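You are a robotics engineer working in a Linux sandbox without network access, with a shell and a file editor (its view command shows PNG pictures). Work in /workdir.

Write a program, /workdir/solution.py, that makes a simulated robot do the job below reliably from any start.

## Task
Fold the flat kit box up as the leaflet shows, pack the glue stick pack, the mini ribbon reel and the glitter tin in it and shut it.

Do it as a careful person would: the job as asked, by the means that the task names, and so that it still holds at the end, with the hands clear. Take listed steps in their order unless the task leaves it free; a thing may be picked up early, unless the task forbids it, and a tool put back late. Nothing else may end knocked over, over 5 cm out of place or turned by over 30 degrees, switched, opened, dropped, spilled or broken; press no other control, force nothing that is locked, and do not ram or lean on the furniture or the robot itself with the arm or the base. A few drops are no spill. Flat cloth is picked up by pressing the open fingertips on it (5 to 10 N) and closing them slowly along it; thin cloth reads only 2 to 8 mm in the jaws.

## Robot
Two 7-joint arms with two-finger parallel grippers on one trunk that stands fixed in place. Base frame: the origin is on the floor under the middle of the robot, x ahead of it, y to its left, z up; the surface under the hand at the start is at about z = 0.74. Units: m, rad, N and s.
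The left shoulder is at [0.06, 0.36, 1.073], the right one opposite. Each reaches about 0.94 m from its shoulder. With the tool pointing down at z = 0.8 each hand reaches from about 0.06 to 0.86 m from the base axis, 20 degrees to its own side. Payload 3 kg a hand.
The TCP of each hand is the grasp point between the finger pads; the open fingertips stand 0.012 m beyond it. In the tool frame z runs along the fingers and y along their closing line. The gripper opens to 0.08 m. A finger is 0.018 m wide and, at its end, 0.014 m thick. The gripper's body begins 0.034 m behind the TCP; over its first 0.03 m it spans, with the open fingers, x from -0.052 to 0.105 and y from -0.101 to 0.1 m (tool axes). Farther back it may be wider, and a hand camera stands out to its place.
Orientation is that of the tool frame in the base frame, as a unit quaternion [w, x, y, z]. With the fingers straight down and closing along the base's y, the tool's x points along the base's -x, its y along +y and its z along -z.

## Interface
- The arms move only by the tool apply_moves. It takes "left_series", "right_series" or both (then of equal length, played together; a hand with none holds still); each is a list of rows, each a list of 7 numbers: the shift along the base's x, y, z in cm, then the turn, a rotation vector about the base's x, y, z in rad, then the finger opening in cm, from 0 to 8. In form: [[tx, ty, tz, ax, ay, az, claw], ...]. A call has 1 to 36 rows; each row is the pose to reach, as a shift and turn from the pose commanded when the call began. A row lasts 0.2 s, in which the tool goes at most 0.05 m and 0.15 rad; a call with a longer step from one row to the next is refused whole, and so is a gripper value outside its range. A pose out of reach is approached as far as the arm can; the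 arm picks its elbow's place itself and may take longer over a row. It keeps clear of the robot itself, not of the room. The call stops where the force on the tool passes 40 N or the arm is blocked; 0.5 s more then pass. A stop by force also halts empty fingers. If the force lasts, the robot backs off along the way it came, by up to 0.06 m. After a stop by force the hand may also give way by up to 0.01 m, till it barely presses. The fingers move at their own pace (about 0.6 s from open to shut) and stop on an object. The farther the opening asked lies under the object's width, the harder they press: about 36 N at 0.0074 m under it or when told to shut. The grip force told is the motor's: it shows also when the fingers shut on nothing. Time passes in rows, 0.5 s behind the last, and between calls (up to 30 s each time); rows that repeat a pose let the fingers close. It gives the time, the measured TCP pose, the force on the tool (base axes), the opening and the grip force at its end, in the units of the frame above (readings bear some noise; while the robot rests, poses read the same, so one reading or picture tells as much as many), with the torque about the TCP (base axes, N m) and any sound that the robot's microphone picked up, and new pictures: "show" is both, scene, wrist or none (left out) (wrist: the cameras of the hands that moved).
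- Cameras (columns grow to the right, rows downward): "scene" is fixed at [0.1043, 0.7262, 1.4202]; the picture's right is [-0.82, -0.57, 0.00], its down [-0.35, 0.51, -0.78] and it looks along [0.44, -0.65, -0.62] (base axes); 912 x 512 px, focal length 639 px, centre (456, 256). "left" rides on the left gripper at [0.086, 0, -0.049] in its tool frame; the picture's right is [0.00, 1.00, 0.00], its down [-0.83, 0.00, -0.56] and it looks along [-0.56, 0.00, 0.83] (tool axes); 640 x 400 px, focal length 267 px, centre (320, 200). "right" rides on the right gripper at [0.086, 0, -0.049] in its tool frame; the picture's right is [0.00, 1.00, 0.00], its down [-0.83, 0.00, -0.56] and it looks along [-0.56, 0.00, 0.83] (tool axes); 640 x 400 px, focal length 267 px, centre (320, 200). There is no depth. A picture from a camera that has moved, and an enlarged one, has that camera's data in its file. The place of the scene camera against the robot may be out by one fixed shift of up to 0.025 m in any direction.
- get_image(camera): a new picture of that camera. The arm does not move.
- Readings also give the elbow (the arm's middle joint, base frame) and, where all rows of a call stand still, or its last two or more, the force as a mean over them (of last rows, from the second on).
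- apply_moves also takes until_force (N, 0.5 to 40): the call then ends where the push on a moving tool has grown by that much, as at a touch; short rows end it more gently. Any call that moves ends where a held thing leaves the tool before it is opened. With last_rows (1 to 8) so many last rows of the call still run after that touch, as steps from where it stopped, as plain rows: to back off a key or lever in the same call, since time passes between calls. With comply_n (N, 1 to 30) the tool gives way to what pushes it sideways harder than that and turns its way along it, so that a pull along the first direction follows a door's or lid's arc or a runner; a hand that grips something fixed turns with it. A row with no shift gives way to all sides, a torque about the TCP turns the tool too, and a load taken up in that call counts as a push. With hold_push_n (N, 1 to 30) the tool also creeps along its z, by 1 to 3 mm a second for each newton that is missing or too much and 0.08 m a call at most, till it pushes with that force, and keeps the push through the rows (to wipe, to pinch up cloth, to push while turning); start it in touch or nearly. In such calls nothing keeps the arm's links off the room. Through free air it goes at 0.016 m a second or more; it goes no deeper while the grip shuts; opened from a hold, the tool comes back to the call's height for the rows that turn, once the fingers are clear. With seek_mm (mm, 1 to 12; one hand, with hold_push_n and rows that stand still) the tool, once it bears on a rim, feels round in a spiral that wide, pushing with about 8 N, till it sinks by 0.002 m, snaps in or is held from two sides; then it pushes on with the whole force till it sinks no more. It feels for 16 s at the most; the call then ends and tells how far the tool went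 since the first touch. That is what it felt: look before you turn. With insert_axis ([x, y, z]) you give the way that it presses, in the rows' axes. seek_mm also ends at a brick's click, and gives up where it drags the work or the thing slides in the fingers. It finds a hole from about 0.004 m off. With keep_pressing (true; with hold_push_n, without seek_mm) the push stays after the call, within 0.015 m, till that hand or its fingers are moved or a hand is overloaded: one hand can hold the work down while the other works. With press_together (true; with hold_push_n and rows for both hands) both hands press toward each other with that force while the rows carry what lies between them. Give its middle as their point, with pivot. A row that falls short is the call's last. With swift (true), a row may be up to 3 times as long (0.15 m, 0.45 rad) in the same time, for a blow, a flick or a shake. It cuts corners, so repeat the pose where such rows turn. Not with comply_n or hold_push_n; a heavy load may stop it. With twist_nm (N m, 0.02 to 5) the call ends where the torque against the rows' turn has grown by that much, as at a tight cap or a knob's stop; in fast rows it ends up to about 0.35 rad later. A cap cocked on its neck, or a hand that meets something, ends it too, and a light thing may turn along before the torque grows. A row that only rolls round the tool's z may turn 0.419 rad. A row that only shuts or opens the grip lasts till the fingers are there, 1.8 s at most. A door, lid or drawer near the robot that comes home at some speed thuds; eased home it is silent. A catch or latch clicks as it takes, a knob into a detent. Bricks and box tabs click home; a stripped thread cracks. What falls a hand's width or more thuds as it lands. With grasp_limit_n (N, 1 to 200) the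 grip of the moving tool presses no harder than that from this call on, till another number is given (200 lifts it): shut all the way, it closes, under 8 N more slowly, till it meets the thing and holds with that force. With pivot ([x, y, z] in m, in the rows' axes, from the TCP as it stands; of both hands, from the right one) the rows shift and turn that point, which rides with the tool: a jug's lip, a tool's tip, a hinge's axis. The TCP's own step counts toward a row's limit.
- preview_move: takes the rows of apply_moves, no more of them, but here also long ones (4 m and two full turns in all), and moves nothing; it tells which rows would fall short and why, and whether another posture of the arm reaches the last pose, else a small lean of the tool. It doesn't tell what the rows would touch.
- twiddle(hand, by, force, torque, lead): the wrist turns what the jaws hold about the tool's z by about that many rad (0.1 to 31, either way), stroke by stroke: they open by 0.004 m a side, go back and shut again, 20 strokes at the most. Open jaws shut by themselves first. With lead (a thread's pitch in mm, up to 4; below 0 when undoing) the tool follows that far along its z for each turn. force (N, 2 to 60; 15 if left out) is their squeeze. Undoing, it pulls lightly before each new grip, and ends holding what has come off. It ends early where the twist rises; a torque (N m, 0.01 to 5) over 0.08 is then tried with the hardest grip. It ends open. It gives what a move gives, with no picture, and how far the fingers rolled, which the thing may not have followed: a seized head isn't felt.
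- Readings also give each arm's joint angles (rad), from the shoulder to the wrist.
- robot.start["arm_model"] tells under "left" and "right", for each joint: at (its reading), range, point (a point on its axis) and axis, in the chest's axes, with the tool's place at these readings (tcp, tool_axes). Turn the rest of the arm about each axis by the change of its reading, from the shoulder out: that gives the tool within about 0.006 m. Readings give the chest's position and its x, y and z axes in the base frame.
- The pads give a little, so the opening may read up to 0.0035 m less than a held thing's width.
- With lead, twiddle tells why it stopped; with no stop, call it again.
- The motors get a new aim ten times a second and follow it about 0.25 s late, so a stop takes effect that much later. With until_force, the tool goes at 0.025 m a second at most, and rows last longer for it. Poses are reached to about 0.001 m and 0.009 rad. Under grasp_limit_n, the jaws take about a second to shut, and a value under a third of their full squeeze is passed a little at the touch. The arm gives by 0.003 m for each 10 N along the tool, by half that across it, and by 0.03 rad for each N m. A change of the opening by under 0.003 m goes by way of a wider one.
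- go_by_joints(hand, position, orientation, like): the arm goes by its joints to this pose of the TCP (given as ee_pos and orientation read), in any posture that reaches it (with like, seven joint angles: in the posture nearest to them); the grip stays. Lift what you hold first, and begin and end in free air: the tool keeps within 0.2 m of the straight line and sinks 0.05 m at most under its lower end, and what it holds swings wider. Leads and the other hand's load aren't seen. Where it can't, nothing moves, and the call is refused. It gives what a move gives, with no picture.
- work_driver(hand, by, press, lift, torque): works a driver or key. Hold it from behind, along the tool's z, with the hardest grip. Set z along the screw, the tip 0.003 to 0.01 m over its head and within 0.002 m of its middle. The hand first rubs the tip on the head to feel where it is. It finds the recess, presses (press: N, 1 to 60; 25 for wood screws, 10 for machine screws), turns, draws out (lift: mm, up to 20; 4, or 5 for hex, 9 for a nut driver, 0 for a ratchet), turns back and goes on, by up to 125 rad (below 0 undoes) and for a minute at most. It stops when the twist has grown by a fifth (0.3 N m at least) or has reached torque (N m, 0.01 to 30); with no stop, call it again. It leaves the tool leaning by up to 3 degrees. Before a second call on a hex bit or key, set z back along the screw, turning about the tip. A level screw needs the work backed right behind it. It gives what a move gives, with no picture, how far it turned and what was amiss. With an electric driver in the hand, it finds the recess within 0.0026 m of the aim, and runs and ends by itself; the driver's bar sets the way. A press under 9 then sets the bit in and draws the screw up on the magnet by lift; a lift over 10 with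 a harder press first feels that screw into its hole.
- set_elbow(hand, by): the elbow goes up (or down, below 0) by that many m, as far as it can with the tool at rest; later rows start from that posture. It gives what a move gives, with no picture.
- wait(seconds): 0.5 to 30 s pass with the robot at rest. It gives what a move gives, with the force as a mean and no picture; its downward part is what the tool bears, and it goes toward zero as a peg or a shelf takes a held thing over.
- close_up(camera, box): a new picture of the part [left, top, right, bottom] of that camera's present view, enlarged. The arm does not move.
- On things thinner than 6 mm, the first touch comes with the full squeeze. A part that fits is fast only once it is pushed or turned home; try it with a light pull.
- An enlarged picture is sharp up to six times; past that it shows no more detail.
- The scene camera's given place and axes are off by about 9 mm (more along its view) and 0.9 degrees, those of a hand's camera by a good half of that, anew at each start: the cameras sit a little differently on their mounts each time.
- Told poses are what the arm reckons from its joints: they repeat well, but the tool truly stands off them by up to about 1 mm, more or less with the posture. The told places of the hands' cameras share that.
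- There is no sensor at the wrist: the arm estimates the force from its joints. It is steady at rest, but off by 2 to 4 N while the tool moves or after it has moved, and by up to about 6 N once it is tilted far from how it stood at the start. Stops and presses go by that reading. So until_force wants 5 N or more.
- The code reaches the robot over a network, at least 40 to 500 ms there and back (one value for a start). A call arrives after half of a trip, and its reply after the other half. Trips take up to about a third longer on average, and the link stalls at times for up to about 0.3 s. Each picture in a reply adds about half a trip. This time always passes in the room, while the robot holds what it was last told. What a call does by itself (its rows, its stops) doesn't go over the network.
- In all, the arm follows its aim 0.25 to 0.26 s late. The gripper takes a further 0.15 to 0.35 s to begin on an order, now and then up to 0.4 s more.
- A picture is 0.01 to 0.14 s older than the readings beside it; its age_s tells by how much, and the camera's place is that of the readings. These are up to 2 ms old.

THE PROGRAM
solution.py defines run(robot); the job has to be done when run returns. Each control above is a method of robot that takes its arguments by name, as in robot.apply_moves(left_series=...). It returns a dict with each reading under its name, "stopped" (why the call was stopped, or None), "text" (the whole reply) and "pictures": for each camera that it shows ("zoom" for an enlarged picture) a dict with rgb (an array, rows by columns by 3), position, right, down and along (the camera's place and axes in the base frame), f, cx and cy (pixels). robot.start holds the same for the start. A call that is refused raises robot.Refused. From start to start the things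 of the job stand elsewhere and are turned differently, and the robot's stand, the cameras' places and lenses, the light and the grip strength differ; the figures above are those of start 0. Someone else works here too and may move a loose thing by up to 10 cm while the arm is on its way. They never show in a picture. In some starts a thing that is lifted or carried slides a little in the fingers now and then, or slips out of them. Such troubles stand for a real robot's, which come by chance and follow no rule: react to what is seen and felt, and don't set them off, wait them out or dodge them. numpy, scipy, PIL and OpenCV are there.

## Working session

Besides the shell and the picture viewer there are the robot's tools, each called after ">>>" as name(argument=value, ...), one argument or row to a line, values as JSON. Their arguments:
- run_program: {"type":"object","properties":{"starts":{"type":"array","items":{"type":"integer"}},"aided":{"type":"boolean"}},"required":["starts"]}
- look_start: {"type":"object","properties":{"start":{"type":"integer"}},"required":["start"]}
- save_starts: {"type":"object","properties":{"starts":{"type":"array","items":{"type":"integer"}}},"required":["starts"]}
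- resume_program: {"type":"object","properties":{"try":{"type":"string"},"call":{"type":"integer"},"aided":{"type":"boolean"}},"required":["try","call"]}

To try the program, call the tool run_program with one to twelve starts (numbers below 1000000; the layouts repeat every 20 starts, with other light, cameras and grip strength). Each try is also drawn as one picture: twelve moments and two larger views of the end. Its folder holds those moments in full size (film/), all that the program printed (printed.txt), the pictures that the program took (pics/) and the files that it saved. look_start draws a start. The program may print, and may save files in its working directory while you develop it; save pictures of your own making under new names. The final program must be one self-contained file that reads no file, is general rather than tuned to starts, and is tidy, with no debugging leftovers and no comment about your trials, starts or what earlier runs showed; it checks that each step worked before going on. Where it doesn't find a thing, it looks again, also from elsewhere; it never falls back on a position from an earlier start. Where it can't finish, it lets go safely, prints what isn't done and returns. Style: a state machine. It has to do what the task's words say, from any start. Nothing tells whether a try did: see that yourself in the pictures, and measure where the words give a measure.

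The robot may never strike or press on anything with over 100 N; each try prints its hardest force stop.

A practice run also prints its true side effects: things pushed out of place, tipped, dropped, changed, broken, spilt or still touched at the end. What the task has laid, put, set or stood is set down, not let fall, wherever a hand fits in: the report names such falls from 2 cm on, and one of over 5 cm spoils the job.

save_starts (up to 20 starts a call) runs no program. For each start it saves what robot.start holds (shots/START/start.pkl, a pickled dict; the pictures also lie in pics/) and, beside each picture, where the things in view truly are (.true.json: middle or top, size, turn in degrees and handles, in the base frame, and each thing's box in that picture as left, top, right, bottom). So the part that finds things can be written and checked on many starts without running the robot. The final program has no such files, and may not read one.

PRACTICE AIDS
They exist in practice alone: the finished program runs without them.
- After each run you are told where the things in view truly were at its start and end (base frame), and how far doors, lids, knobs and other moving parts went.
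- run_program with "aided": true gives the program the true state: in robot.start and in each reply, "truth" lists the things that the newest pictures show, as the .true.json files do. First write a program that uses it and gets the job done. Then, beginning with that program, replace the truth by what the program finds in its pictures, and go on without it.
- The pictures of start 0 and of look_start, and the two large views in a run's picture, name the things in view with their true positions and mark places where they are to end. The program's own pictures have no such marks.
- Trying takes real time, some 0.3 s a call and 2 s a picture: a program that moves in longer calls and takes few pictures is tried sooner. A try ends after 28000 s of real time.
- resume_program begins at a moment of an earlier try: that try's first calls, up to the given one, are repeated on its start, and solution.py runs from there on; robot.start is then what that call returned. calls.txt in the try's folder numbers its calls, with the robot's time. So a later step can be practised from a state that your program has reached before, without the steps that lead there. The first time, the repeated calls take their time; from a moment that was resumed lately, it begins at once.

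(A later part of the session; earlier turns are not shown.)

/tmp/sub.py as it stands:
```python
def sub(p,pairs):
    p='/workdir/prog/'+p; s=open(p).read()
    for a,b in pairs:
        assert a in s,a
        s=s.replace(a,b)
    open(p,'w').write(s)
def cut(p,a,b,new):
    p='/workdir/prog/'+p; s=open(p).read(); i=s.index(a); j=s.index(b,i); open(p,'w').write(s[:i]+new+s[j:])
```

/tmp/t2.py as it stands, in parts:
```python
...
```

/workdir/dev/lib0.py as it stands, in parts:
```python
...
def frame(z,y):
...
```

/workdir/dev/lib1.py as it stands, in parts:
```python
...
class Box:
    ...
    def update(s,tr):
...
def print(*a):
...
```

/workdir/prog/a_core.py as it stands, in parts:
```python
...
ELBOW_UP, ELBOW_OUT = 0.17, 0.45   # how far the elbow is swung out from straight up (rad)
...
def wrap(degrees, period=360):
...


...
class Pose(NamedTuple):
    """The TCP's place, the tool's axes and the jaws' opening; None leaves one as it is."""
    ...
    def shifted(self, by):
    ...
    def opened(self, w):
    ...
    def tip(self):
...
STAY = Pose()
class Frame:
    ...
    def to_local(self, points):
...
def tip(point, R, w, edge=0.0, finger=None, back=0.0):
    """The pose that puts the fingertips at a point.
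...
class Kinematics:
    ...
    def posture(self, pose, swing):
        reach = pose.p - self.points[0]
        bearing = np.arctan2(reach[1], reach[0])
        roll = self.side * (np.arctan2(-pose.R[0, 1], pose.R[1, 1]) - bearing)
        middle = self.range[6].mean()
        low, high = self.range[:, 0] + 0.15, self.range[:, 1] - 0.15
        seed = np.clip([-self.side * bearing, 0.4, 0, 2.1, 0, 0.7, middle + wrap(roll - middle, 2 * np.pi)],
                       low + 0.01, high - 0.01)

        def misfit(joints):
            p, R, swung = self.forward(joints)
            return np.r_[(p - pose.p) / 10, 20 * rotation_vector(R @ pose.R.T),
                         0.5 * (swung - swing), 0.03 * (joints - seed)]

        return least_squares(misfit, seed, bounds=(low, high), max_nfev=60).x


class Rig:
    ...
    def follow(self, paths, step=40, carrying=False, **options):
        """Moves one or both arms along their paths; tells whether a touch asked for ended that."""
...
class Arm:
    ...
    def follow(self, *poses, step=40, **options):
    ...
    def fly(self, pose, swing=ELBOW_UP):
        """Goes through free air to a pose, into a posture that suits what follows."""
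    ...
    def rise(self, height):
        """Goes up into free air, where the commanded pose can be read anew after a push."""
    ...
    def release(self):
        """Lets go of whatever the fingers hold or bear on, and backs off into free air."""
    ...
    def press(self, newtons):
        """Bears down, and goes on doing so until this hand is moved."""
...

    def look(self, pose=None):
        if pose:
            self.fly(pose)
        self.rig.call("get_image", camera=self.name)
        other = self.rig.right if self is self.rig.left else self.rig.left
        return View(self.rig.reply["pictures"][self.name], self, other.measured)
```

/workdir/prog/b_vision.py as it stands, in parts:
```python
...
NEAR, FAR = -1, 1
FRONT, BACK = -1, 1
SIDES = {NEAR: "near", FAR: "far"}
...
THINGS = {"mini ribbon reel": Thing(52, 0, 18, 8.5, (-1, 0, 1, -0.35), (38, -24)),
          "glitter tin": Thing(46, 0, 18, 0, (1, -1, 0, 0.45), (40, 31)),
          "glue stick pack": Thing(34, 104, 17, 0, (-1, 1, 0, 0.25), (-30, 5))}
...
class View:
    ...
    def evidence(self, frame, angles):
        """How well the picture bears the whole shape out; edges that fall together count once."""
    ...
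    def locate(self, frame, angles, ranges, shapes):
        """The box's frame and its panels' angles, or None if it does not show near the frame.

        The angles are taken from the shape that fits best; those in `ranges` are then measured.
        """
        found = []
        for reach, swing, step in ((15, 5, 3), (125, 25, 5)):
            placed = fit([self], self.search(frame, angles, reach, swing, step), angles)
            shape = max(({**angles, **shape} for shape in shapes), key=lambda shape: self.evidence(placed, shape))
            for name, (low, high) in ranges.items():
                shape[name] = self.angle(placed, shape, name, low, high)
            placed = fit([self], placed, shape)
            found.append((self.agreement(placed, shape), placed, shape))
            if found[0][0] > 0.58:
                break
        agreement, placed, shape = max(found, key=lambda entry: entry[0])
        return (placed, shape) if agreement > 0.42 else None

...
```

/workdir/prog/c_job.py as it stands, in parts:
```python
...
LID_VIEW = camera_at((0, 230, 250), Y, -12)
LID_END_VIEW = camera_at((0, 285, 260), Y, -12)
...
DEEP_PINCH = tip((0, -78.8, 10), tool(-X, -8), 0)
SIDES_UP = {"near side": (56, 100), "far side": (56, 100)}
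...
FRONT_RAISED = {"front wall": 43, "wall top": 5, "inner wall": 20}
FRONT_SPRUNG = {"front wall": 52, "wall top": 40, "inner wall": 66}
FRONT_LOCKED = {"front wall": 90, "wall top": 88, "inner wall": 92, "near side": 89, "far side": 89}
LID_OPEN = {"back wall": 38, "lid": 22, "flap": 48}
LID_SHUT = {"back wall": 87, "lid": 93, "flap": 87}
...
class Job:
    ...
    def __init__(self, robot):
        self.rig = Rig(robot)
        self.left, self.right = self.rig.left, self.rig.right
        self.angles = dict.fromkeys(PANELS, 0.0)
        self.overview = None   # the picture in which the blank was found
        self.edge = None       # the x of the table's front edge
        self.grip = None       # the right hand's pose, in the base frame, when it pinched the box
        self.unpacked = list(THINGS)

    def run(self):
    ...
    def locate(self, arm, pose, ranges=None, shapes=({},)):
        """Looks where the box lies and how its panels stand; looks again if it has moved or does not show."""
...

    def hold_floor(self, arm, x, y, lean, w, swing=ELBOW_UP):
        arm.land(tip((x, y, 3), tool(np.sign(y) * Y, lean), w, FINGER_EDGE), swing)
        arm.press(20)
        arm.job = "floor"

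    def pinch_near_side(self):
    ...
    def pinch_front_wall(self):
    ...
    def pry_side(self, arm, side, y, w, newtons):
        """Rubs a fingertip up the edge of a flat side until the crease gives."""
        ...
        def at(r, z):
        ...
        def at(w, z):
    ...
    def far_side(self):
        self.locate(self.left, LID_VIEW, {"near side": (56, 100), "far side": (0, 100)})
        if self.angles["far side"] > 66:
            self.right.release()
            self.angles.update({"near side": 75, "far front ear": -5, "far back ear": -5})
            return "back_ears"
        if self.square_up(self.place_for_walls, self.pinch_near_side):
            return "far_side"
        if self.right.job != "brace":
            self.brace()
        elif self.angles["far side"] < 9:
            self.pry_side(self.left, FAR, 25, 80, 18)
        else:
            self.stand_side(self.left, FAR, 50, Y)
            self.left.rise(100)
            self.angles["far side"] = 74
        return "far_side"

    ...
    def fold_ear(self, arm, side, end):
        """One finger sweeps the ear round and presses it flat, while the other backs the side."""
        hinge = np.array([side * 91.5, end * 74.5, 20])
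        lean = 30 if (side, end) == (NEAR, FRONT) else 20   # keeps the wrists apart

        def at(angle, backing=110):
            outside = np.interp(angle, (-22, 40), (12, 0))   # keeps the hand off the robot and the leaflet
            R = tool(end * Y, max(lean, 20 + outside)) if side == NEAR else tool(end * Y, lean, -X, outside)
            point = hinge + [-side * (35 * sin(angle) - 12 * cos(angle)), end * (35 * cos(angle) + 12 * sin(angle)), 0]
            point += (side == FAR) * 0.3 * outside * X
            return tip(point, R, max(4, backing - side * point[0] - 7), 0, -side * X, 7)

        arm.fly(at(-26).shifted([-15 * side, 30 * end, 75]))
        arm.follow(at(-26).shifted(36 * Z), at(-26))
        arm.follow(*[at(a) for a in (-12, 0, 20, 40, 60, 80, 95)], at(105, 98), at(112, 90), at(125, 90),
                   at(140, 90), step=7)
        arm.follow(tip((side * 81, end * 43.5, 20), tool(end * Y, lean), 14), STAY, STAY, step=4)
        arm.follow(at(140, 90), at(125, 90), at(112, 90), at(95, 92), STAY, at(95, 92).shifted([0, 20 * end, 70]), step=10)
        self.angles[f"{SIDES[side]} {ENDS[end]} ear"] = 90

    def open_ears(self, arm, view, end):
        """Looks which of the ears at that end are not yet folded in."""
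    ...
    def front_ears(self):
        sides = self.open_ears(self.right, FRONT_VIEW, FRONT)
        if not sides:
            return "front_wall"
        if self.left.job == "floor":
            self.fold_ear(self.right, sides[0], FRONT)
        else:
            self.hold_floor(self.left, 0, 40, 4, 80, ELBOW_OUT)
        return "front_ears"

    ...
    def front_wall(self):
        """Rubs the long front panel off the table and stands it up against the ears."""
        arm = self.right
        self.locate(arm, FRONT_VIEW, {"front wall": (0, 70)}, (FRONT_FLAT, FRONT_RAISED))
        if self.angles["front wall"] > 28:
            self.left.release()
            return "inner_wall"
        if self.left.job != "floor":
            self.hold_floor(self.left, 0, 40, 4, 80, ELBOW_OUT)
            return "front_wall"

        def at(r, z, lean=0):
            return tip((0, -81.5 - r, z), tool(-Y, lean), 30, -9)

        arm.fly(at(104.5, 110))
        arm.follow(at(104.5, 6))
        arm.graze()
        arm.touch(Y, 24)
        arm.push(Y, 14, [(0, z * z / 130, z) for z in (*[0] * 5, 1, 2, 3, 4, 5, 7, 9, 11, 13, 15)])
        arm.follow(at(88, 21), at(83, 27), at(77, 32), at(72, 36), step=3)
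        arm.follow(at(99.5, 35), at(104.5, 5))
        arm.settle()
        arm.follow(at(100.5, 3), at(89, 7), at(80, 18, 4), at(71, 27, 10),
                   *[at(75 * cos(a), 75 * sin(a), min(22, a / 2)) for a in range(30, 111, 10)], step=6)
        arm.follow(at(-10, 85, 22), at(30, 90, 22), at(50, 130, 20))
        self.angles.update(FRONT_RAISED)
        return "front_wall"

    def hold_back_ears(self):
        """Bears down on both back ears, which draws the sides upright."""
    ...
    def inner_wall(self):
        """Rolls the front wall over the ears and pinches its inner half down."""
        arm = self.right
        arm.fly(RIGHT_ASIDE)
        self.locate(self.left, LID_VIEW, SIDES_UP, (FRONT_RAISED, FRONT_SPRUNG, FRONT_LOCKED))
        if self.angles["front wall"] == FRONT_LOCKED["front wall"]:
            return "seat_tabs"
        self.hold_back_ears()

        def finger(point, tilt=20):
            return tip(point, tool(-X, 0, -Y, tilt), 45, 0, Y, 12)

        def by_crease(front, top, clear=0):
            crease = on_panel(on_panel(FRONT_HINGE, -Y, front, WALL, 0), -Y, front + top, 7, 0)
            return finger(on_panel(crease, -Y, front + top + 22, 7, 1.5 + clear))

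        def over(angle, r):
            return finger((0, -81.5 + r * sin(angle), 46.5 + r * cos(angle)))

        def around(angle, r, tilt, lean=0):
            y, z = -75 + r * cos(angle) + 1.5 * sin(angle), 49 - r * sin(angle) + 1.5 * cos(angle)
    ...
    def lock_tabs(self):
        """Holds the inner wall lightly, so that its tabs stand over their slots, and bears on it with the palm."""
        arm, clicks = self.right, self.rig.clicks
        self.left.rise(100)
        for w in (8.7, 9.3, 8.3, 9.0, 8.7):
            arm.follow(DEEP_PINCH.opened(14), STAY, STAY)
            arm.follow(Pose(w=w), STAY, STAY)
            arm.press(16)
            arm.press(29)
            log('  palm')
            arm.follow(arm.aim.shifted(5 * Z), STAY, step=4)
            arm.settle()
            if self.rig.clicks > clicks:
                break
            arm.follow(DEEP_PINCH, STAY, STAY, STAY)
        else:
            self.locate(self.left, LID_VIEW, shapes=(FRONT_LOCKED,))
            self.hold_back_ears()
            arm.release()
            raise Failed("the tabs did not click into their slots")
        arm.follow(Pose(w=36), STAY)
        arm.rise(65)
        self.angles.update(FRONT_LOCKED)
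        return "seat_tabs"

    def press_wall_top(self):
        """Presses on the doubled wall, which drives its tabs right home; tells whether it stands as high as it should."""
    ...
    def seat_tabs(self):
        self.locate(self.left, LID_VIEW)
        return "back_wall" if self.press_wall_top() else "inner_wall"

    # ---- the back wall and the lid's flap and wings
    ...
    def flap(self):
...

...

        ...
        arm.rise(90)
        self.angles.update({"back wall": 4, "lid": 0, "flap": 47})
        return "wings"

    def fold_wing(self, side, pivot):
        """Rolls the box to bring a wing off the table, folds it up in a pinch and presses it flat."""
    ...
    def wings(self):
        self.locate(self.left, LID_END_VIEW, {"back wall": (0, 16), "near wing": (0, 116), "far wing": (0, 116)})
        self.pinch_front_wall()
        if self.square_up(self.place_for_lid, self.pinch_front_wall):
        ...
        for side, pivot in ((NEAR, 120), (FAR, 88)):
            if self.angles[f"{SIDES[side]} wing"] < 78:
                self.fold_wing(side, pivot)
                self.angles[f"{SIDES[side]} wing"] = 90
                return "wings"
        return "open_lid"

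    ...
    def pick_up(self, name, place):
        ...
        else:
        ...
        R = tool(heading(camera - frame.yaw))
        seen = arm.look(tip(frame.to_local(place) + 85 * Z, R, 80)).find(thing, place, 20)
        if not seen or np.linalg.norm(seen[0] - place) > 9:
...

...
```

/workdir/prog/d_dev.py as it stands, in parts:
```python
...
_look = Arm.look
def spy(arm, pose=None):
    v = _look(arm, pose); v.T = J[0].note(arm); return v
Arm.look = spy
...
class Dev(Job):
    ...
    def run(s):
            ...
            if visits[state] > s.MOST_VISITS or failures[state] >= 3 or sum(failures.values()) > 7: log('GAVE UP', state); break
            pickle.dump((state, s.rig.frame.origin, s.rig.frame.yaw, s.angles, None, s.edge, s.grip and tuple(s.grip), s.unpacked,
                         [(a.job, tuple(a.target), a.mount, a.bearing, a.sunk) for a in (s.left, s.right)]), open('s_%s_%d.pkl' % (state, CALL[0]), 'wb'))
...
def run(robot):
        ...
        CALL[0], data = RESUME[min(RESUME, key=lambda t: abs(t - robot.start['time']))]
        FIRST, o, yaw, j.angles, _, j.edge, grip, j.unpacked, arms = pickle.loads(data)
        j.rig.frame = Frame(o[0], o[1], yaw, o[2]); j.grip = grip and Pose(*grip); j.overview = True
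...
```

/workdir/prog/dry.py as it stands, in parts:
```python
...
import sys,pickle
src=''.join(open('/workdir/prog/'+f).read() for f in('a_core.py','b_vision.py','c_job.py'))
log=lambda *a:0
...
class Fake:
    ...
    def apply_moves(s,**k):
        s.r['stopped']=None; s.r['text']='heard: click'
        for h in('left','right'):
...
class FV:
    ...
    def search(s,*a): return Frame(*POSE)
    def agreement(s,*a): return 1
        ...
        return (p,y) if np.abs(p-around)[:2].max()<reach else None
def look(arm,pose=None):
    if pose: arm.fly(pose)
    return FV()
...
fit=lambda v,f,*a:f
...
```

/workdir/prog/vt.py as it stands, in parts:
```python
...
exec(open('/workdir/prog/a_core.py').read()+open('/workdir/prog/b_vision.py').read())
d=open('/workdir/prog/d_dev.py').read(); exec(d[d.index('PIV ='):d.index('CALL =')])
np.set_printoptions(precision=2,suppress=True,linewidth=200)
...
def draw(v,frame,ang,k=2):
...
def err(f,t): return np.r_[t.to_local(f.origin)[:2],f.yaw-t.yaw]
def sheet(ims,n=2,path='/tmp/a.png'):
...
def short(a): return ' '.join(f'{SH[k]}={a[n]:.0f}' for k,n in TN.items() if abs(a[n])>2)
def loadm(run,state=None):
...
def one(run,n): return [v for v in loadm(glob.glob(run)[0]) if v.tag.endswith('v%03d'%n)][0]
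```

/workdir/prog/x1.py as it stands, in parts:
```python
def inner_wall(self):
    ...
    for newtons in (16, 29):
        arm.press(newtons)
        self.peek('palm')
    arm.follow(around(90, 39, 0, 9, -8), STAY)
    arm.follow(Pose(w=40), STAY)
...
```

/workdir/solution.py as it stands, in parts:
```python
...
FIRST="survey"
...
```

```bash
cd /workdir; cat > /tmp/t1.py <<'E'
exec(open('/workdir/prog/vt.py').read())
import os
from multiprocessing import Pool
def job(run):
    out=[]
    for i,v in enumerate(loadm(run,['wings'])):
        if not v.tf or i>2: continue
        a=dict(v.d['angles']); o=f"{v.tag[4:]} B={v.ta['back wall']:.0f} Lid={v.ta['lid']:.0f} fl={v.ta['flap']:.0f} prior{err(v.prior,v.tf).round(1)}"
        rg={n:(0,116) for n in ('near wing','far wing')[:i]}
        for a2,r in (({**a,'far wing':0 if i<2 else 90,'near wing':0 if i<1 else 90},{'back wall':(0,16),**rg}),({**a,'back wall':2,'lid':1,'far wing':0 if i<2 else 90,'near wing':0 if i<1 else 90},rg)):
            f=v.locate(v.prior,a2,r,({},))
            o+=' | '+('NONE' if not f else f"{err(f[0],v.tf).round(1)} B{f[1]['back wall']:.0f} w{f[1]['near wing']:.0f},{f[1]['far wing']:.0f} g{v.agreement(*f):.2f}")
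        out.append(o)
    return out
runs=[r for r in sorted(glob.glob('runs/092_start*')) if os.path.isdir(r) and r[-2:] not in ('43','44')]
for o in Pool(8).map(job,runs): print('\n'.join(o))
E
python3 /tmp/t1.py | sed 's/  */ /g; s/\[ /[/g'; nproc
```

```text
start40/v238 B=-0 Lid=2 fl=47 prior[-0.2 -0.1 0.2] | [0.6 -0.5 1.4] B4 w0,0 g0.58 | [0.4 0.1 -2. ] B2 w0,0 g0.55
start40/v254 B=-0 Lid=1 fl=46 prior[0.1 -1.3 -1.7] | [0.2 0.2 -0. ] B4 w84,0 g0.73 | [0.2 0. -0.5] B2 w78,0 g0.70
start40/v270 B=3 Lid=1 fl=46 prior[-0.4 1.3 0.5] | [0.3 -0.2 0.1] B4 w90,90 g0.74 | [0.3 -0.1 0.1] B2 w86,88 g0.73
start46/v247 B=-0 Lid=5 fl=47 prior[-0.6 3.2 0.4] | [-0.7 2.8 -0.9] B4 w0,0 g0.58 | [-0.4 3. -1.3] B2 w0,0 g0.57
start46/v265 B=-0 Lid=4 fl=47 prior[0.2 3.2 -0.7] | [-0.4 2.6 0.2] B4 w82,0 g0.71 | [0.5 2.1 1.1] B2 w84,0 g0.65
start46/v281 B=-0 Lid=4 fl=46 prior[-2.7 2.4 0.7] | [-0.4 1.6 -0.2] B4 w80,90 g0.72 | [-0.5 1. -0.6] B2 w76,90 g0.71
start48/v284 B=-0 Lid=2 fl=47 prior[0. 0.1 0.4] | [1.9 -0.2 -1. ] B4 w0,0 g0.55 | [2.3 -0.1 -1.2] B2 w0,0 g0.51
start48/v300 B=3 Lid=0 fl=47 prior[0.7 -0.2 -0.1] | [1.4 0.6 0.2] B2 w88,0 g0.73 | [1.5 0.6 0.4] B2 w88,0 g0.74
start48/v316 B=2 Lid=0 fl=47 prior[2. 1.2 0.4] | [1.6 0.5 0.5] B2 w88,88 g0.77 | [1.6 0.7 0.6] B2 w90,88 g0.76
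start49/v281 B=0 Lid=2 fl=46 prior[-0. -1. -0.4] | [-1.7 -1. -2.4] B4 w0,0 g0.57 | [-1.7 -0.8 -2.9] B2 w0,0 g0.55
start49/v303 B=3 Lid=2 fl=46 prior[-4. -0.6 -0.2] | [-0.6 -0.2 -0.1] B4 w90,0 g0.72 | [-0.5 -0.3 -0.4] B2 w86,0 g0.73
start49/v319 B=2 Lid=1 fl=46 prior[-0.4 -1. -0.1] | [-0.6 -0.8 -0.3] B2 w88,88 g0.77 | [-0.6 -0.5 -0.2] B2 w90,90 g0.77
start50/v250 B=0 Lid=2 fl=47 prior[-1. -0.8 -0.2] | [0.6 -2.6 1.5] B4 w0,0 g0.57 | [-1.2 -1.7 -2.5] B2 w0,0 g0.53
start50/v267 B=0 Lid=1 fl=46 prior[-1.5 -1.3 -2.1] | [-0.2 -1.2 -0.4] B12 w46,0 g0.76 | [-0.1 -2.4 -0.2] B2 w108,0 g0.51
start50/v283 B=3 Lid=0 fl=46 prior[-0.5 -1.8 -0.6] | [1.8 4.8 -2.3] B12 w90,92 g0.52 | [-0.1 -0.8 -0.3] B2 w90,4 g0.74
start52/v256 B=0 Lid=1 fl=46 prior[-1.2 1.3 -0.3] | [-1.4 0.9 -1. ] B4 w0,0 g0.63 | [-1.1 1.1 -1.4] B2 w0,0 g0.60
start52/v272 B=4 Lid=1 fl=46 prior[-1.6 0.6 -1.3] | [-2. 1.3 -0.2] B4 w86,0 g0.75 | [-1.9 1.2 -0.5] B2 w82,0 g0.73
start52/v288 B=3 Lid=1 fl=46 prior[-1.4 1.5 -0.1] | [-1.8 1.3 -0.1] B4 w88,90 g0.73 | [-1.7 1.1 -0.3] B2 w84,88 g0.75
start53/v272 B=-0 Lid=2 fl=47 prior[0.6 0.3 0.3] | [0.6 -0.4 -1.4] B4 w0,0 g0.60 | [0.6 -0.3 -1.9] B2 w0,0 g0.57
start53/v289 B=2 Lid=0 fl=47 prior[1.1 -0.5 -1.2] | [1. 0.3 -0. ] B2 w92,0 g0.73 | [1. 0.2 0. ] B2 w90,0 g0.71
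start53/v307 B=2 Lid=0 fl=47 prior[0.3 0.1 0.5] | [1.1 -0.1 -0.1] B2 w90,92 g0.78 | [1.1 -0.1 -0. ] B2 w92,92 g0.75
start56/v242 B=-0 Lid=2 fl=46 prior[-0.7 1.1 -0.1] | [-1.2 0.8 -1.2] B4 w0,0 g0.64 | [-1.2 0.9 -1.7] B2 w0,0 g0.62
start56/v259 B=2 Lid=1 fl=46 prior[-0.7 0.8 -1.2] | [-0.8 1.4 -0.4] B2 w90,0 g0.73 | [-0.8 1.4 -0.3] B2 w88,0 g0.75
start56/v275 B=2 Lid=1 fl=46 prior[-0.9 1.3 -0.5] | [-1.3 1.8 -0.4] B4 w90,90 g0.72 | [-1.3 1.7 -0.4] B2 w88,88 g0.76
2
```

```bash
cd /workdir; cat > /tmp/t1.py <<'E'
exec(open('/workdir/prog/vt.py').read())
ims=[]
for run,n in (('runs/092_start49',281),('runs/092_start50',267)):
    v=one(run,n); a=dict(v.d['angles']); print(short(a), [k for k in v.T])
    f=v.locate(v.prior,a,{'back wall':(0,16),**({'near wing':(0,116)} if n==267 else {})},({},))
    ims+= [draw(v,*f,1.4), draw(v,v.tf,{**a,**{k:v.ta[k] for k in ('back wall','lid','flap')}},1.4)]
sheet(ims)
E
python3 /tmp/t1.py
```

```text
L=89 R=89 lf=90 rf=88 lb=90 rb=90 F=90 T=88 I=92 B=4 fl=47 ['', 'glue stick pack', 'inside', 'mini ribbon reel', 'glitter tin', 'inner wall', 'front wall', 'wall top', 'right front ear', 'left front ear', 'right side', 'left side', 'lid flap', 'right back ear', 'left back ear', 'lid']
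L=89 R=89 lf=88 rf=84 lb=80 rb=92 F=90 T=88 I=92 B=4 lw=90 fl=47 ['', 'glue stick pack', 'inside', 'mini ribbon reel', 'glitter tin', 'inner wall', 'front wall', 'wall top', 'left front ear', 'right front ear', 'left side', 'right side', 'lid flap', 'lid', 'right back ear', 'left back ear']
```

View /tmp/a.png

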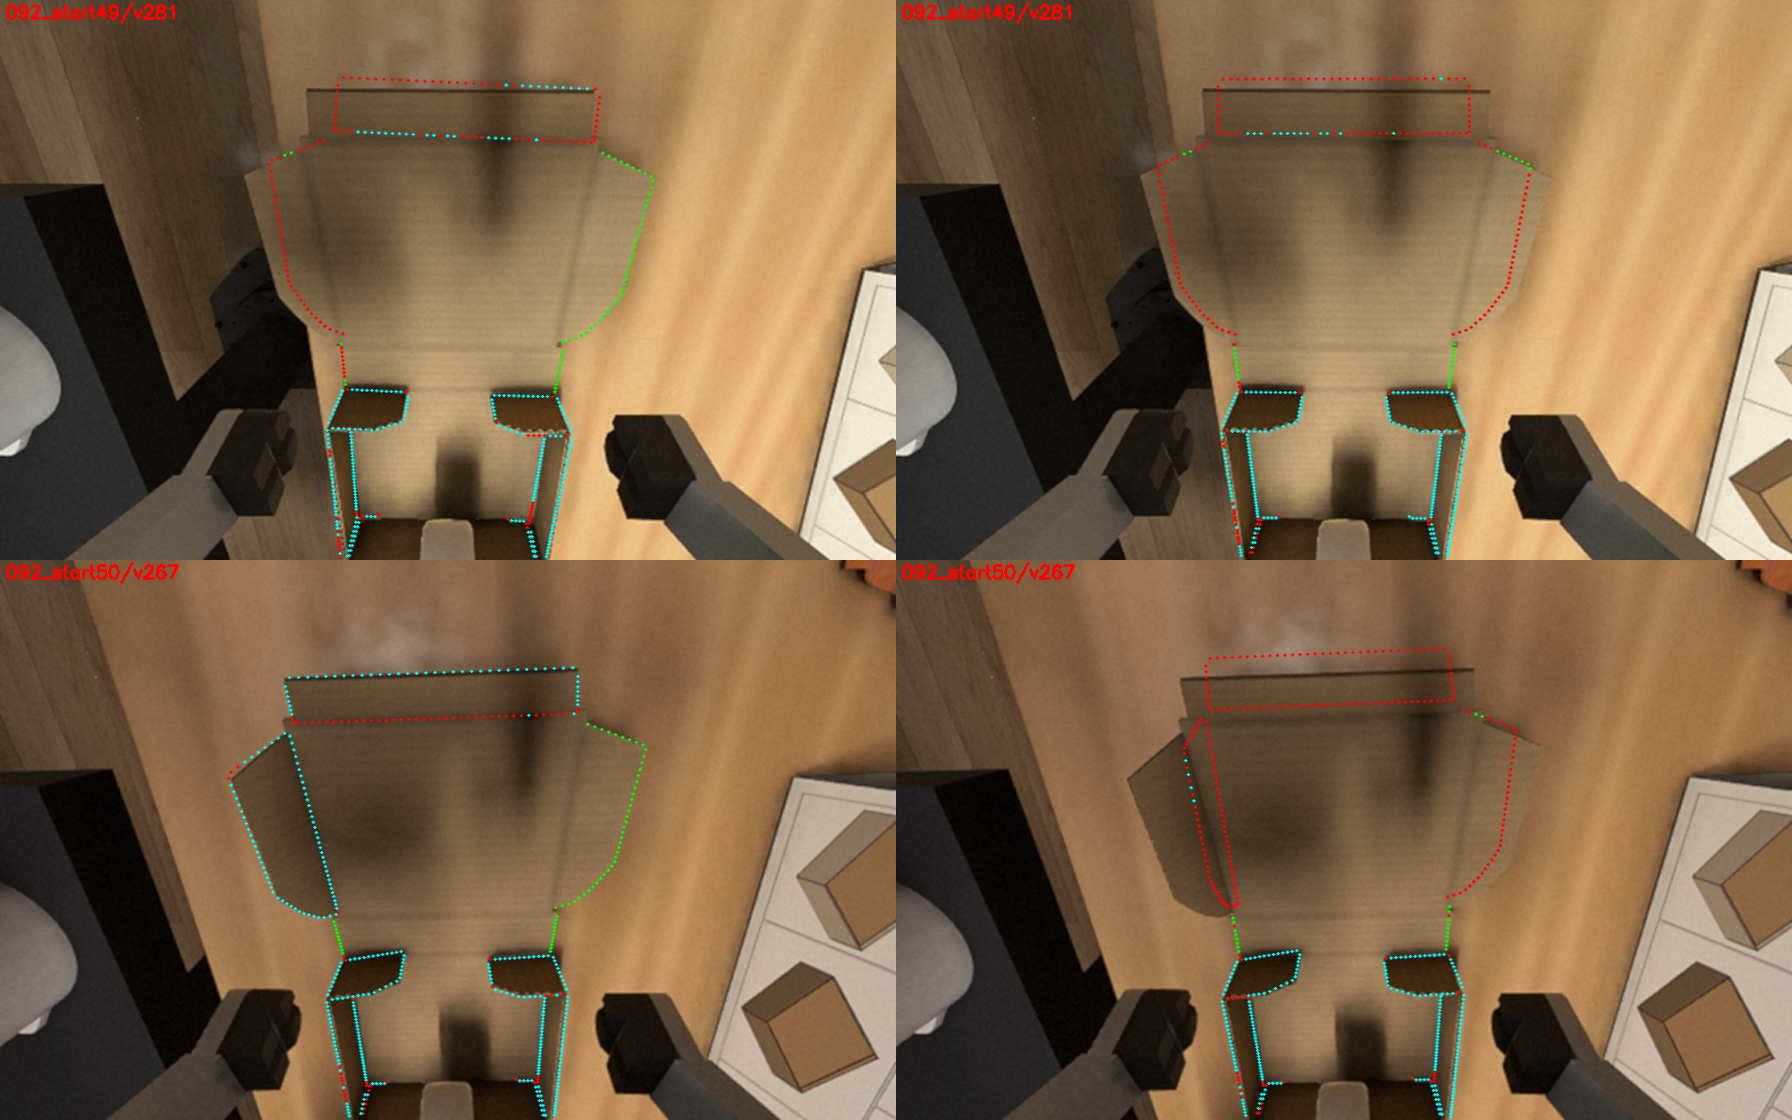

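```bash
cd /workdir; cp -r prog /tmp/prog_092; cat > /tmp/e.py <<'E'
exec(open('/tmp/sub.py').read())
sub('b_vision.py',[('''            placed = fit([self], self.search(frame, angles, reach, swing, step), angles)
            shape = max(({**angles, **shape} for shape in shapes), key=lambda shape: self.evidence(placed, shape))
''','''            fits = [(fit([self], self.search(frame, shape, reach, swing, step), shape), shape)
                    for shape in ({**angles, **shape} for shape in shapes)]
            placed, shape = max(fits, key=lambda entry: self.evidence(*entry))
''')])
sub('a_core.py',[('''        seed = np.clip([-self.side * bearing, 0.4, 0, 2.1, 0, 0.7, middle + wrap(roll - middle, 2 * np.pi)],
                       low + 0.01, high - 0.01)
''','''        out = 1.2 if swing > ELBOW_UP else 0   # of two twin postures, the one that can reach on forward
        seed = np.clip([-self.side * bearing - out, 0.4, out, 2.1, 0, 0.7, middle + wrap(roll - middle, 2 * np.pi)],
                       low + 0.01, high - 0.01)
'''),
('''    def look(self, pose=None):
        if pose:
            self.fly(pose)
''','''    def look(self, pose, swing=ELBOW_UP):
        self.fly(pose, swing)
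''')])
sub('d_dev.py',[('''def spy(arm, pose=None):
    v = _look(arm, pose);''','''def spy(arm, *a):
    v = _look(arm, *a);'''),
("s.grip and tuple(s.grip), s.unpacked,","s.grip and tuple(s.grip), (s.unpacked, s.begun, s.rig.clicks),"),
("j.edge, grip, j.unpacked, arms = pickle.loads(data)","j.edge, grip, more, arms = pickle.loads(data)\n        j.unpacked, j.begun, j.rig.clicks = more if isinstance(more, tuple) else (more, set(), 2 * (FIRST not in 'survey calibrate near_side far_side back_ears front_ears front_wall inner_wall lock_tabs'))")])
sub('dry.py',[('''def look(arm,pose=None):
    if pose: arm.fly(pose)''','''def look(arm,*a):
    arm.fly(*a)'''),("s.r['text']='heard: click'","s.r['text']='heard: click'*(s.state=='lock_tabs')")])
sub('c_job.py',[
('''LID_OPEN = {''','''LID_LOW = [{"back wall": angle, "lid": 1} for angle in (2, 6, 10, 14)]
LID_OPEN = {'''),
('''        self.unpacked = list(THINGS)
''','''        self.begun = set()     # the wings that have been taken hold of
        self.unpacked = list(THINGS)
'''),
('''        arm.press(20)
        arm.job = "floor"
''','''        arm.press(newtons)
        arm.job = "floor"
'''),
('def hold_floor(self, arm, x, y, lean, w, swing=ELBOW_UP):','def hold_floor(self, arm, x, y, lean, w, newtons=20, swing=ELBOW_UP):'),
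('self.hold_floor(self.left, 0, 40, 4, 80, ELBOW_OUT)','self.hold_floor(self.left, 0, 46, 4, 80, 24, ELBOW_OUT)'),
('self.pry_side(self.left, FAR, 25, 80, 18)','self.pry_side(self.left, FAR, 30, 70, 18)'),
('lean = 30 if (side, end) == (NEAR, FRONT) else 20   # keeps the wrists apart','lean = 30 if side == NEAR else 20   # keeps the wrists apart'),
('arm.fly(at(-26).shifted([-15 * side, 30 * end, 75]))','arm.fly(at(-26).shifted([-15 * side, 30 * end, 75]), ELBOW_OUT if (side, end) == (NEAR, BACK) else ELBOW_UP)'),
('min(22, a / 2)) for a in range(30, 111, 10)]','min(30, a / 2)) for a in range(30, 111, 10)]'),
('arm.follow(at(-10, 85, 22), at(30, 90, 22), at(50, 130, 20))','arm.follow(at(-10, 85, 30), at(30, 90, 30), at(50, 130, 20))'),
('''            self.right.release()
            return "front_ears"
''','''            self.right.release()
            return "seat_tabs" if self.rig.clicks else "front_ears"
'''),
('''        if self.angles["front wall"] == FRONT_LOCKED["front wall"]:
            return "seat_tabs"
        self.hold_back_ears()
''','''        if self.angles["front wall"] == FRONT_LOCKED["front wall"]:
            if self.rig.clicks:
                return "seat_tabs"
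            self.pinch_front_wall()
            return "lock_tabs"
        self.rig.clicks = 0
        self.hold_back_ears()
'''),
('''        arm, clicks = self.right, self.rig.clicks
        self.left.rise(100)
        for w in (8.7, 9.3, 8.3, 9.0, 8.7):
            arm.follow(DEEP_PINCH.opened(14), STAY, STAY)
''','''        arm = self.right
        if self.left.job:
            self.left.rise(100)
        for w in (8.7, 9.3, 8.3, 9.0, 8.7):
            arm.follow(Pose(w=14), STAY, STAY)
            arm.follow(DEEP_PINCH.opened(14), STAY, step=4, until_force=15)
'''),
('''            if self.rig.clicks > clicks:
                break
            arm.follow(DEEP_PINCH, STAY, STAY, STAY)
''','''            if self.rig.clicks:
                break
            arm.follow(Pose(w=0), STAY, STAY, STAY)
            arm.follow(DEEP_PINCH, step=4, until_force=15)
'''),
('''        self.locate(self.left, LID_VIEW)
        return "back_wall" if self.press_wall_top() else "inner_wall"
''','''        if self.open_ears(self.left, LID_VIEW, BACK):   # an ear that stands out would jam the back wall
            return "back_ears"
        return "back_wall" if self.press_wall_top() else "inner_wall"
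'''),
('''        self.angles.update({"back wall": 4, "lid": 0, "flap": 47})
''','''        self.angles["flap"] = 47
'''),
('''        self.locate(self.left, LID_END_VIEW, {"back wall": (0, 16), "near wing": (0, 116), "far wing": (0, 116)})
''','''        self.locate(self.left, LID_END_VIEW, dict.fromkeys(sorted(self.begun), (0, 116)), LID_LOW)
'''),
('''            if self.angles[f"{SIDES[side]} wing"] < 78:
                self.fold_wing(side, pivot)
                self.angles[f"{SIDES[side]} wing"] = 90
''','''            name = f"{SIDES[side]} wing"
            if self.angles[name] < 78:
                self.begun.add(name)
                self.fold_wing(side, pivot)
                self.angles[name] = 90
'''),
('arm.look(tip(frame.to_local(place) + 85 * Z, R, 80)).find','arm.look(tip(frame.to_local(place) + 85 * Z, R, 80), ELBOW_OUT).find'),
])
E
python3 /tmp/e.py; cat > /tmp/t1.py <<'E'
exec(open('/workdir/prog/vt.py').read())
exec(open('/workdir/prog/c_job.py').read())
import os
from multiprocessing import Pool
def job(run):
    out=[];t=time.time()
    vs=loadm(run)
    o=run[5:]
    for i,v in enumerate([v for v in vs if v.state=='wings'][:3]):
        if not v.tf: continue
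        a=dict(v.d['angles']); rg={n:(0,116) for n in ('near wing','far wing')[:i]}
        f=v.locate(v.prior,{**a,'far wing':0 if i<2 else 90,'near wing':0 if i<1 else 90},rg,LID_LOW)
        o+=' | '+('NONE' if not f else f"{err(f[0],v.tf).round(1)} B{f[1]['back wall']:.0f} w{f[1]['near wing']:.0f},{f[1]['far wing']:.0f} g{v.agreement(*f):.2f}")
    for v in [v for v in vs if v.state=='inner_wall'][:2]:
        f=v.locate(v.prior,v.d['angles'],SIDES_UP,(FRONT_RAISED, FRONT_SPRUNG, FRONT_LOCKED)); o+=f" || F{v.ta['front wall']:.0f}/{f[1]['front wall']} {err(f[0],v.tf).round(1)}"
    for v in [v for v in vs if v.state=='seat_tabs'][:1]:
        f=v.locate(v.prior,v.d['angles'],{**SIDES_UP,'far back ear':(-10,112),'near back ear':(-10,112)},({},)); o+=" || ears "+' '.join(f"{v.ta[n]:.0f}/{f[1][n]:.0f}" for n in ('near back ear','far back ear'))
    return o
runs=[r for r in sorted(glob.glob('runs/09[02]_start*')) if os.path.isdir(r)]
for o in Pool(2).map(job,runs): print(o)
E
python3 /tmp/t1.py | sed 's/  */ /g; s/\[ /[/g'; python3 prog/dry.py done 4 12 19 13 16; python3 /tmp/t2.py | sort | uniq -c | grep -E "back_ears|front_ears|pack"
```

```text
090_start21 | [0.5 0.9 0.4] B10 w0,0 g0.66 | [0.5 0.5 -0. ] B2 w88,0 g0.73 | [0.2 0.4 0. ] B2 w88,88 g0.78 || F43/43 [0.5 -0.1 0.2] || ears 89/88 87/84
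090_start25 | [0.8 0.5 0.8] B10 w0,0 g0.62 | [0.7 -0.3 -0.1] B10 w42,0 g0.68 | [0.7 0.4 0.4] B2 w82,12 g0.77 || F38/52 [0.1 -0. 0. ] || ears 90/90 90/92
090_start26
090_start27 | [-1.1 0.9 0.1] B6 w0,0 g0.71 | [-1.2 1.3 -0.1] B2 w84,0 g0.71 | [-1.1 1.8 0.1] B2 w88,88 g0.77 || F42/43 [-1.2 1.1 0.1] || ears 88/86 90/92
090_start30
090_start35 | [0.5 -0.3 -0.6] B6 w0,0 g0.65 | [0.2 0.9 -0. ] B6 w90,0 g0.69 | [0.5 0.1 -0. ] B2 w86,88 g0.73 || F44/43 [0.8 0.3 -0.3] || ears 89/86 90/88
090_start36
090_start37 | [-0.1 -0.1 -0.3] B6 w0,0 g0.64 | [-0.4 1.1 -0.1] B2 w88,0 g0.75 | [-0.2 0.8 0. ] B2 w90,90 g0.74 || F38/52 [0.1 0.3 0.3] || ears 90/90 91/88
090_start38 | [1.3 0.4 0.6] B10 w0,0 g0.64 | [0.3 0.7 -0.4] B6 w90,0 g0.67 | [0.8 -0.2 0.4] B2 w88,90 g0.77 || F45/52 [0.7 -0.6 0.4] || ears 89/90 91/90
090_start39 | [-0. 0.1 0.4] B10 w0,0 g0.65 | [0.4 -0.7 0.1] B2 w4,0 g0.63 | [0.4 -0.5 -0.1] B2 w90,88 g0.74 || F43/43 [-0.1 -1.2 -0.1] || ears 88/90 89/86
092_start40 | [0.3 1.8 0.3] B10 w0,0 g0.65 | [0.1 1.1 0.3] B6 w96,0 g0.71 | [0.3 -0.1 0.1] B2 w86,88 g0.73 || F44/43 [-0.1 0. -0.1] || ears 91/92 91/86
092_start43 | [-0.7 2.2 0.5] B10 w0,0 g0.65 | [-1.2 -1.6 -1.5] B14 w24,0 g0.46 | [-0.9 0.9 -0.4] B10 w28,28 g0.42 || F42/52 [-0.5 0.5 -0.2] || F90/90 [0.4 -0.1 0.1] || ears 87/88 90/86
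092_start44 | [1.9 -0.5 1.1] B10 w0,0 g0.57 | [1.8 -1. -0.4] B2 w88,0 g0.64 | [1.8 -1. 0.4] B6 w94,90 g0.69 || F44/43 [1.3 -1. 0.2] || ears 69/70 92/90
092_start46 | [-0.3 2.1 -0. ] B6 w0,0 g0.65 | [-0.1 3.1 0.9] B6 w90,0 g0.66 | [-0.2 2.2 0.4] B6 w88,90 g0.70 || F42/52 [-0.6 2.6 -0.1] || ears 87/82 90/94
092_start48 | [1.3 -0.2 -0.3] B6 w0,0 g0.64 | [1.5 0.6 0.4] B2 w88,0 g0.74 | [1.6 0.7 0.6] B2 w90,88 g0.76 || F45/43 [0.2 0.5 0.4] || ears 86/88 90/90
092_start49 | [-0.7 0.4 -0.2] B10 w0,0 g0.62 | [-0.5 -0.3 -0.4] B2 w86,0 g0.73 | [-0.6 -0.5 -0.2] B2 w90,90 g0.77 || F43/43 [-0. -0.8 -0.2] || ears 90/90 90/92
092_start50 | [-0.5 0.2 0.1] B10 w0,0 g0.68 | [-0.4 -2.1 -0.8] B10 w44,0 g0.67 | [-0.1 -0.8 -0.3] B2 w90,4 g0.74 || F43/52 [-0.2 -0.8 -0.5] || ears 84/82 91/88
092_start52 | [-1.8 1.4 -0.3] B6 w0,0 g0.70 | [-1.9 1.2 -0.5] B2 w82,0 g0.73 | [-1.7 1.1 -0.3] B2 w84,88 g0.75 || F43/43 [-1.6 0.5 -0.2] || ears 91/90 91/88
092_start53 | [1. -0.6 0.7] B6 w0,0 g0.67 | [1. 0.2 0. ] B2 w90,0 g0.71 | [1.1 -0.1 -0. ] B2 w92,92 g0.75 || F43/43 [1.2 -0.5 0.1] || ears 92/90 91/88
092_start56 | [-1. 1.1 -0.4] B6 w0,0 g0.68 | [-0.8 1.4 -0.3] B2 w88,0 g0.75 | [-1.3 1.7 -0.4] B2 w88,88 g0.76 || F44/43 [-0.7 1.5 -0.3] || ears 89/88 92/90
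4 (465, 21, 2) done 36 back_ears/l:e1,m0.08@4,el2.41 wings/l:e0,m0.11@4,el2.30 wings/r:e0,m0.05@7,el0.93
12 (407, 204, -27) done 36 back_ears/l:e1,m0.08@4,el2.41 wings/l:e0,m0.11@4,el2.30 wings/r:e0,m0.05@7,el0.93
19 (423, 216, -9) done 36 back_ears/l:e1,m0.08@4,el2.41 wings/l:e0,m0.11@4,el2.30 wings/r:e0,m0.05@7,el0.93
13 (499, 187, -36) done 36 wings/l:e0,m0.12@4,el2.29 wings/r:e0,m0.05@7,el0.93
16 (566, 186, -19) done 36 wings/r:e0,m0.05@7,el0.85
      3    back_ears 1 [316. 427. 845.] [-1.71 -0.42  1.34  2.89  1.1   1.08 -2.94] swing -0.41
     12    back_ears 1 [428. 446. 924.] [ 0.33 -0.29 -0.56  2.78 -0.6   0.66 -1.28] swing 0.15
```

```bash
cd /workdir; python3 - <<'E'
exec(open('/tmp/sub.py').read())
sub('c_job.py',[(', ELBOW_OUT if (side, end) == (NEAR, BACK) else ELBOW_UP)',')')])
E
ls runs/092_start44/s_seat* runs/092_start43/s_inner*; prog/mk 'runs/092_start44/s_seat_tabs_217.pkl,runs/092_start43/s_inner_wall_233.pkl' pack
```

```text
runs/092_start43/s_inner_wall_201.pkl
runs/092_start43/s_inner_wall_233.pkl
runs/092_start44/s_seat_tabs_217.pkl
runs/092_start43 233 426.5
runs/092_start44 217 445.7
```

>>> resume_program(
  try="092_start44",
  call=217,
  aided=true,
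)

```text
start 44: the program ran to its end; ended at 701 s after 116 calls; force stops 0; side effects: kit box front is still touched; kit box inner is still touched; picture: runs/093_start44/film.png
truly, at the start (base frame, m): flat kit box middle [0.465, 0.021, 0.741], turned 2.0 degrees; glue stick pack middle [0.405, -0.395, 0.752], turned -7.0 degrees; flat kit box inside top [0.465, 0.023, 0.743], turned 2.0 degrees; mini ribbon reel middle [0.413, -0.244, 0.753], turned 4.0 degrees; glitter tin middle [0.443, -0.326, 0.753], turned -21.0 degrees; box leaflet middle [0.721, -0.017, 0.873], turned -103.0 degrees; order tray middle [0.419, -0.321, 0.746], turned -11.0 degrees; flat kit box right side middle [0.574, 0.024, 0.741], turned to 0.0 degrees (shut 90.0, open 0.0); flat kit box right front ear middle [0.578, -0.082, 0.741], turned to -0.0 degrees (shut 90.0, open 0.0); flat kit box right back ear middle [0.571, 0.128, 0.741], turned to 0.0 degrees (shut 90.0, open 0.0); flat kit box front wall middle [0.469, -0.083, 0.741], turned to -0.0 degrees (shut 90.0, open 0.0); flat kit box back wall middle [0.462, 0.125, 0.741], turned to -0.0 degrees (shut 90.0, open 0.0); flat kit box wall top middle [0.47, -0.109, 0.741], turned to -0.0 degrees (shut 90.0, open 0.0); flat kit box inner wall middle [0.47, -0.135, 0.741], turned to -0.0 degrees (shut 90.0, open 0.0); flat kit box right lid wing middle [0.558, 0.23, 0.741], turned to 0.0 degrees (shut 90.0, open 0.0); flat kit box left side middle [0.356, 0.017, 0.741], turned to 0.0 degrees (shut 90.0, open 0.0)
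truly, at the end (base frame, m): flat kit box middle [0.443, 0.26, 0.742], turned 0.0 degrees; flat kit box inside top [0.443, 0.262, 0.744], turned 0.0 degrees; flat kit box inner wall middle [0.443, 0.185, 0.766], turned to 97.3 degrees (shut 90.0, open 0.0); flat kit box front wall middle [0.443, 0.178, 0.765], turned to 89.5 degrees (shut 90.0, open 0.0); flat kit box wall top middle [0.443, 0.182, 0.788], turned to 83.2 degrees (shut 90.0, open 0.0); flat kit box left front ear middle [0.385, 0.182, 0.765], turned to 89.6 degrees (shut 90.0, open 0.0); flat kit box right side middle [0.53, 0.26, 0.765], turned to 88.8 degrees (shut 90.0, open 0.0); flat kit box left side middle [0.357, 0.26, 0.765], turned to 90.3 degrees (shut 90.0, open 0.0); flat kit box right back ear middle [0.505, 0.338, 0.764], turned to 91.4 degrees (shut 90.0, open 0.0); flat kit box left back ear middle [0.383, 0.338, 0.764], turned to 91.2 degrees (shut 90.0, open 0.0); flat kit box lid flap middle [0.445, 0.501, 0.88], turned to 46.7 degrees (shut 90.0, open 0.0); flat kit box back wall middle [0.444, 0.36, 0.754], turned to 34.3 degrees (shut 90.0, open 0.0); flat kit box lid middle [0.444, 0.439, 0.814], turned to 4.2 degrees (shut 90.0, open 0.0); flat kit box left lid wing middle [0.361, 0.431, 0.83], turned to 87.5 degrees (shut 90.0, open 0.0); flat kit box right lid wing middle [0.526, 0.431, 0.829], turned to 90.0 degrees (shut 90.0, open 0.0); box leaflet middle [0.721, -0.017, 0.873], turned -103.0 degrees
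truly, parts that move: flat kit box right side turns from 90 (shut) to 0 (open) degrees: 0 at the start, 0 to 142.7 on the way, 88.8 at the end; flat kit box right front ear turns from 90 (shut) to 0 (open) degrees: -0 at the start, -16.5 to 166.3 on the way, 89.6 at the end; flat kit box right back ear turns from 90 (shut) to 0 (open) degrees: 0 at the start, -16.5 to 169.3 on the way, 91.4 at the end; flat kit box front wall turns from 90 (shut) to 0 (open) degrees: -0 at the start, -0 to 91.4 on the way, 89.5 at the end; flat kit box back wall turns from 90 (shut) to 0 (open) degrees: -0 at the start, -1.6 to 34.3 on the way, 34.3 at the end; flat kit box wall top turns from 90 (shut) to 0 (open) degrees: -0 at the start, -0 to 86.8 on the way, 83.2 at the end; flat kit box inner wall turns from 90 (shut) to 0 (open) degrees: -0 at the start, -0 to 120.7 on the way, 97.3 at the end; flat kit box right lid wing turns from 90 (shut) to 0 (open) degrees: 0 at the start, 0 to 172 on the way, 90 at the end
```

>>> resume_program(
  try="092_start43",
  call=233,
  aided=true,
)

```text
start 43: the program ran to its end; ended at 625 s after 94 calls; force stops 1, the hardest at 40 N; side effects: kit box front is still touched; kit box inner is still touched; picture: runs/094_start43/film.png
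truly, at the start (base frame, m): flat kit box middle [0.448, 0.187, 0.741], turned 24.0 degrees; glue stick pack middle [0.555, -0.166, 0.752], turned 68.0 degrees; flat kit box inside top [0.448, 0.188, 0.743], turned 24.0 degrees; mini ribbon reel middle [0.412, -0.117, 0.753], turned 79.0 degrees; glitter tin middle [0.499, -0.11, 0.753], turned 54.0 degrees; flat kit box right side middle [0.548, 0.231, 0.741], turned to 0.0 degrees (shut 90.0, open 0.0); flat kit box right back ear middle [0.506, 0.326, 0.741], turned to 0.0 degrees (shut 90.0, open 0.0); flat kit box right front ear middle [0.591, 0.133, 0.741], turned to -0.0 degrees (shut 90.0, open 0.0); flat kit box back wall middle [0.406, 0.282, 0.741], turned to -0.0 degrees (shut 90.0, open 0.0); box leaflet middle [0.786, 0.303, 0.873], turned -74.0 degrees; flat kit box front wall middle [0.491, 0.091, 0.741], turned to -0.0 degrees (shut 90.0, open 0.0); flat kit box wall top middle [0.501, 0.068, 0.741], turned to -0.0 degrees (shut 90.0, open 0.0); flat kit box right lid wing middle [0.456, 0.415, 0.741], turned to 0.0 degrees (shut 90.0, open 0.0); purple t-shirt middle [0.782, -0.155, 0.776], its own corners (two of the hem, then the upper outer ends) [[0.782, -0.075, 0.742], [0.793, -0.147, 0.742], [0.69, -0.202, 0.741], [0.865, -0.1, 0.741]], the middle of its top edge [0.769, -0.237, 0.745], 19% lying open; order tray middle [0.488, -0.133, 0.746], turned 64.0 degrees; flat kit box inner wall middle [0.511, 0.044, 0.741], turned to -0.0 degrees (shut 90.0, open 0.0)
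truly, at the end (base frame, m): flat kit box middle [0.445, 0.261, 0.742], turned 0.0 degrees; glue stick pack middle [0.555, -0.166, 0.752], turned 68.0 degrees; flat kit box inside top [0.445, 0.262, 0.743], turned 0.0 degrees; mini ribbon reel middle [0.412, -0.117, 0.753], turned 79.0 degrees; glitter tin middle [0.499, -0.11, 0.753], turned 54.0 degrees; flat kit box inner wall middle [0.445, 0.185, 0.765], turned to 93.3 degrees (shut 90.0, open 0.0); flat kit box front wall middle [0.445, 0.179, 0.764], turned to 89.5 degrees (shut 90.0, open 0.0); flat kit box wall top middle [0.445, 0.182, 0.787], turned to 87.3 degrees (shut 90.0, open 0.0); flat kit box left side middle [0.358, 0.26, 0.764], turned to 89.0 degrees (shut 90.0, open 0.0); flat kit box right side middle [0.532, 0.261, 0.764], turned to 89.0 degrees (shut 90.0, open 0.0); flat kit box right back ear middle [0.506, 0.339, 0.764], turned to 90.0 degrees (shut 90.0, open 0.0); flat kit box left back ear middle [0.383, 0.34, 0.764], turned to 87.4 degrees (shut 90.0, open 0.0); flat kit box lid flap middle [0.444, 0.5, 0.88], turned to 45.8 degrees (shut 90.0, open 0.0); flat kit box back wall middle [0.445, 0.361, 0.754], turned to 33.1 degrees (shut 90.0, open 0.0); flat kit box lid middle [0.445, 0.439, 0.814], turned to 6.0 degrees (shut 90.0, open 0.0); flat kit box right lid wing middle [0.527, 0.431, 0.83], turned to 89.4 degrees (shut 90.0, open 0.0)
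truly, parts that move: flat kit box right side turns from 90 (shut) to 0 (open) degrees: 0 at the start, 0 to 143.1 on the way, 89 at the end; flat kit box right back ear turns from 90 (shut) to 0 (open) degrees: 0 at the start, -17.5 to 168.5 on the way, 90 at the end; flat kit box right front ear turns from 90 (shut) to 0 (open) degrees: -0 at the start, -17.5 to 165.2 on the way, 89.6 at the end; flat kit box back wall turns from 90 (shut) to 0 (open) degrees: -0 at the start, -1.6 to 33.1 on the way, 33.1 at the end; flat kit box front wall turns from 90 (shut) to 0 (open) degrees: -0 at the start, -0.2 to 90.7 on the way, 89.5 at the end; flat kit box wall top turns from 90 (shut) to 0 (open) degrees: -0 at the start, -0 to 91 on the way, 87.3 at the end; flat kit box right lid wing turns from 90 (shut) to 0 (open) degrees: 0 at the start, 0 to 172 on the way, 89.4 at the end; flat kit box inner wall turns from 90 (shut) to 0 (open) degrees: -0 at the start, -0 to 109.2 on the way, 93.3 at the end
```

```bash
cd /workdir; dev/L2 2
```

```text
093_start44/
 #seat_tabs 254: top 48.5; #wings 287: loc 290 ERR [2.3 -0.7] 0.9; #open_lid 322: END pack [-1.7 0.5 2. ] L=90 R=89 rf=90 rb=91 F=90 T=83 I=97 B=34 Lid=4 lw=88 rw=90 fl=47 w80.0/9.2;
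094_start43/
 #inner_wall 233: loc 236 T=70/88 I=108/92; #lock_tabs 239: palm; #seat_tabs 250: top 47.7; #open_lid 316: END pack [-0.1 -0.3 2. ] L=89 R=89 rf=90 lb=87 F=90 T=87 I=93 B=33 Lid=6 rw=89 fl=46 w80.0/9.3;
```

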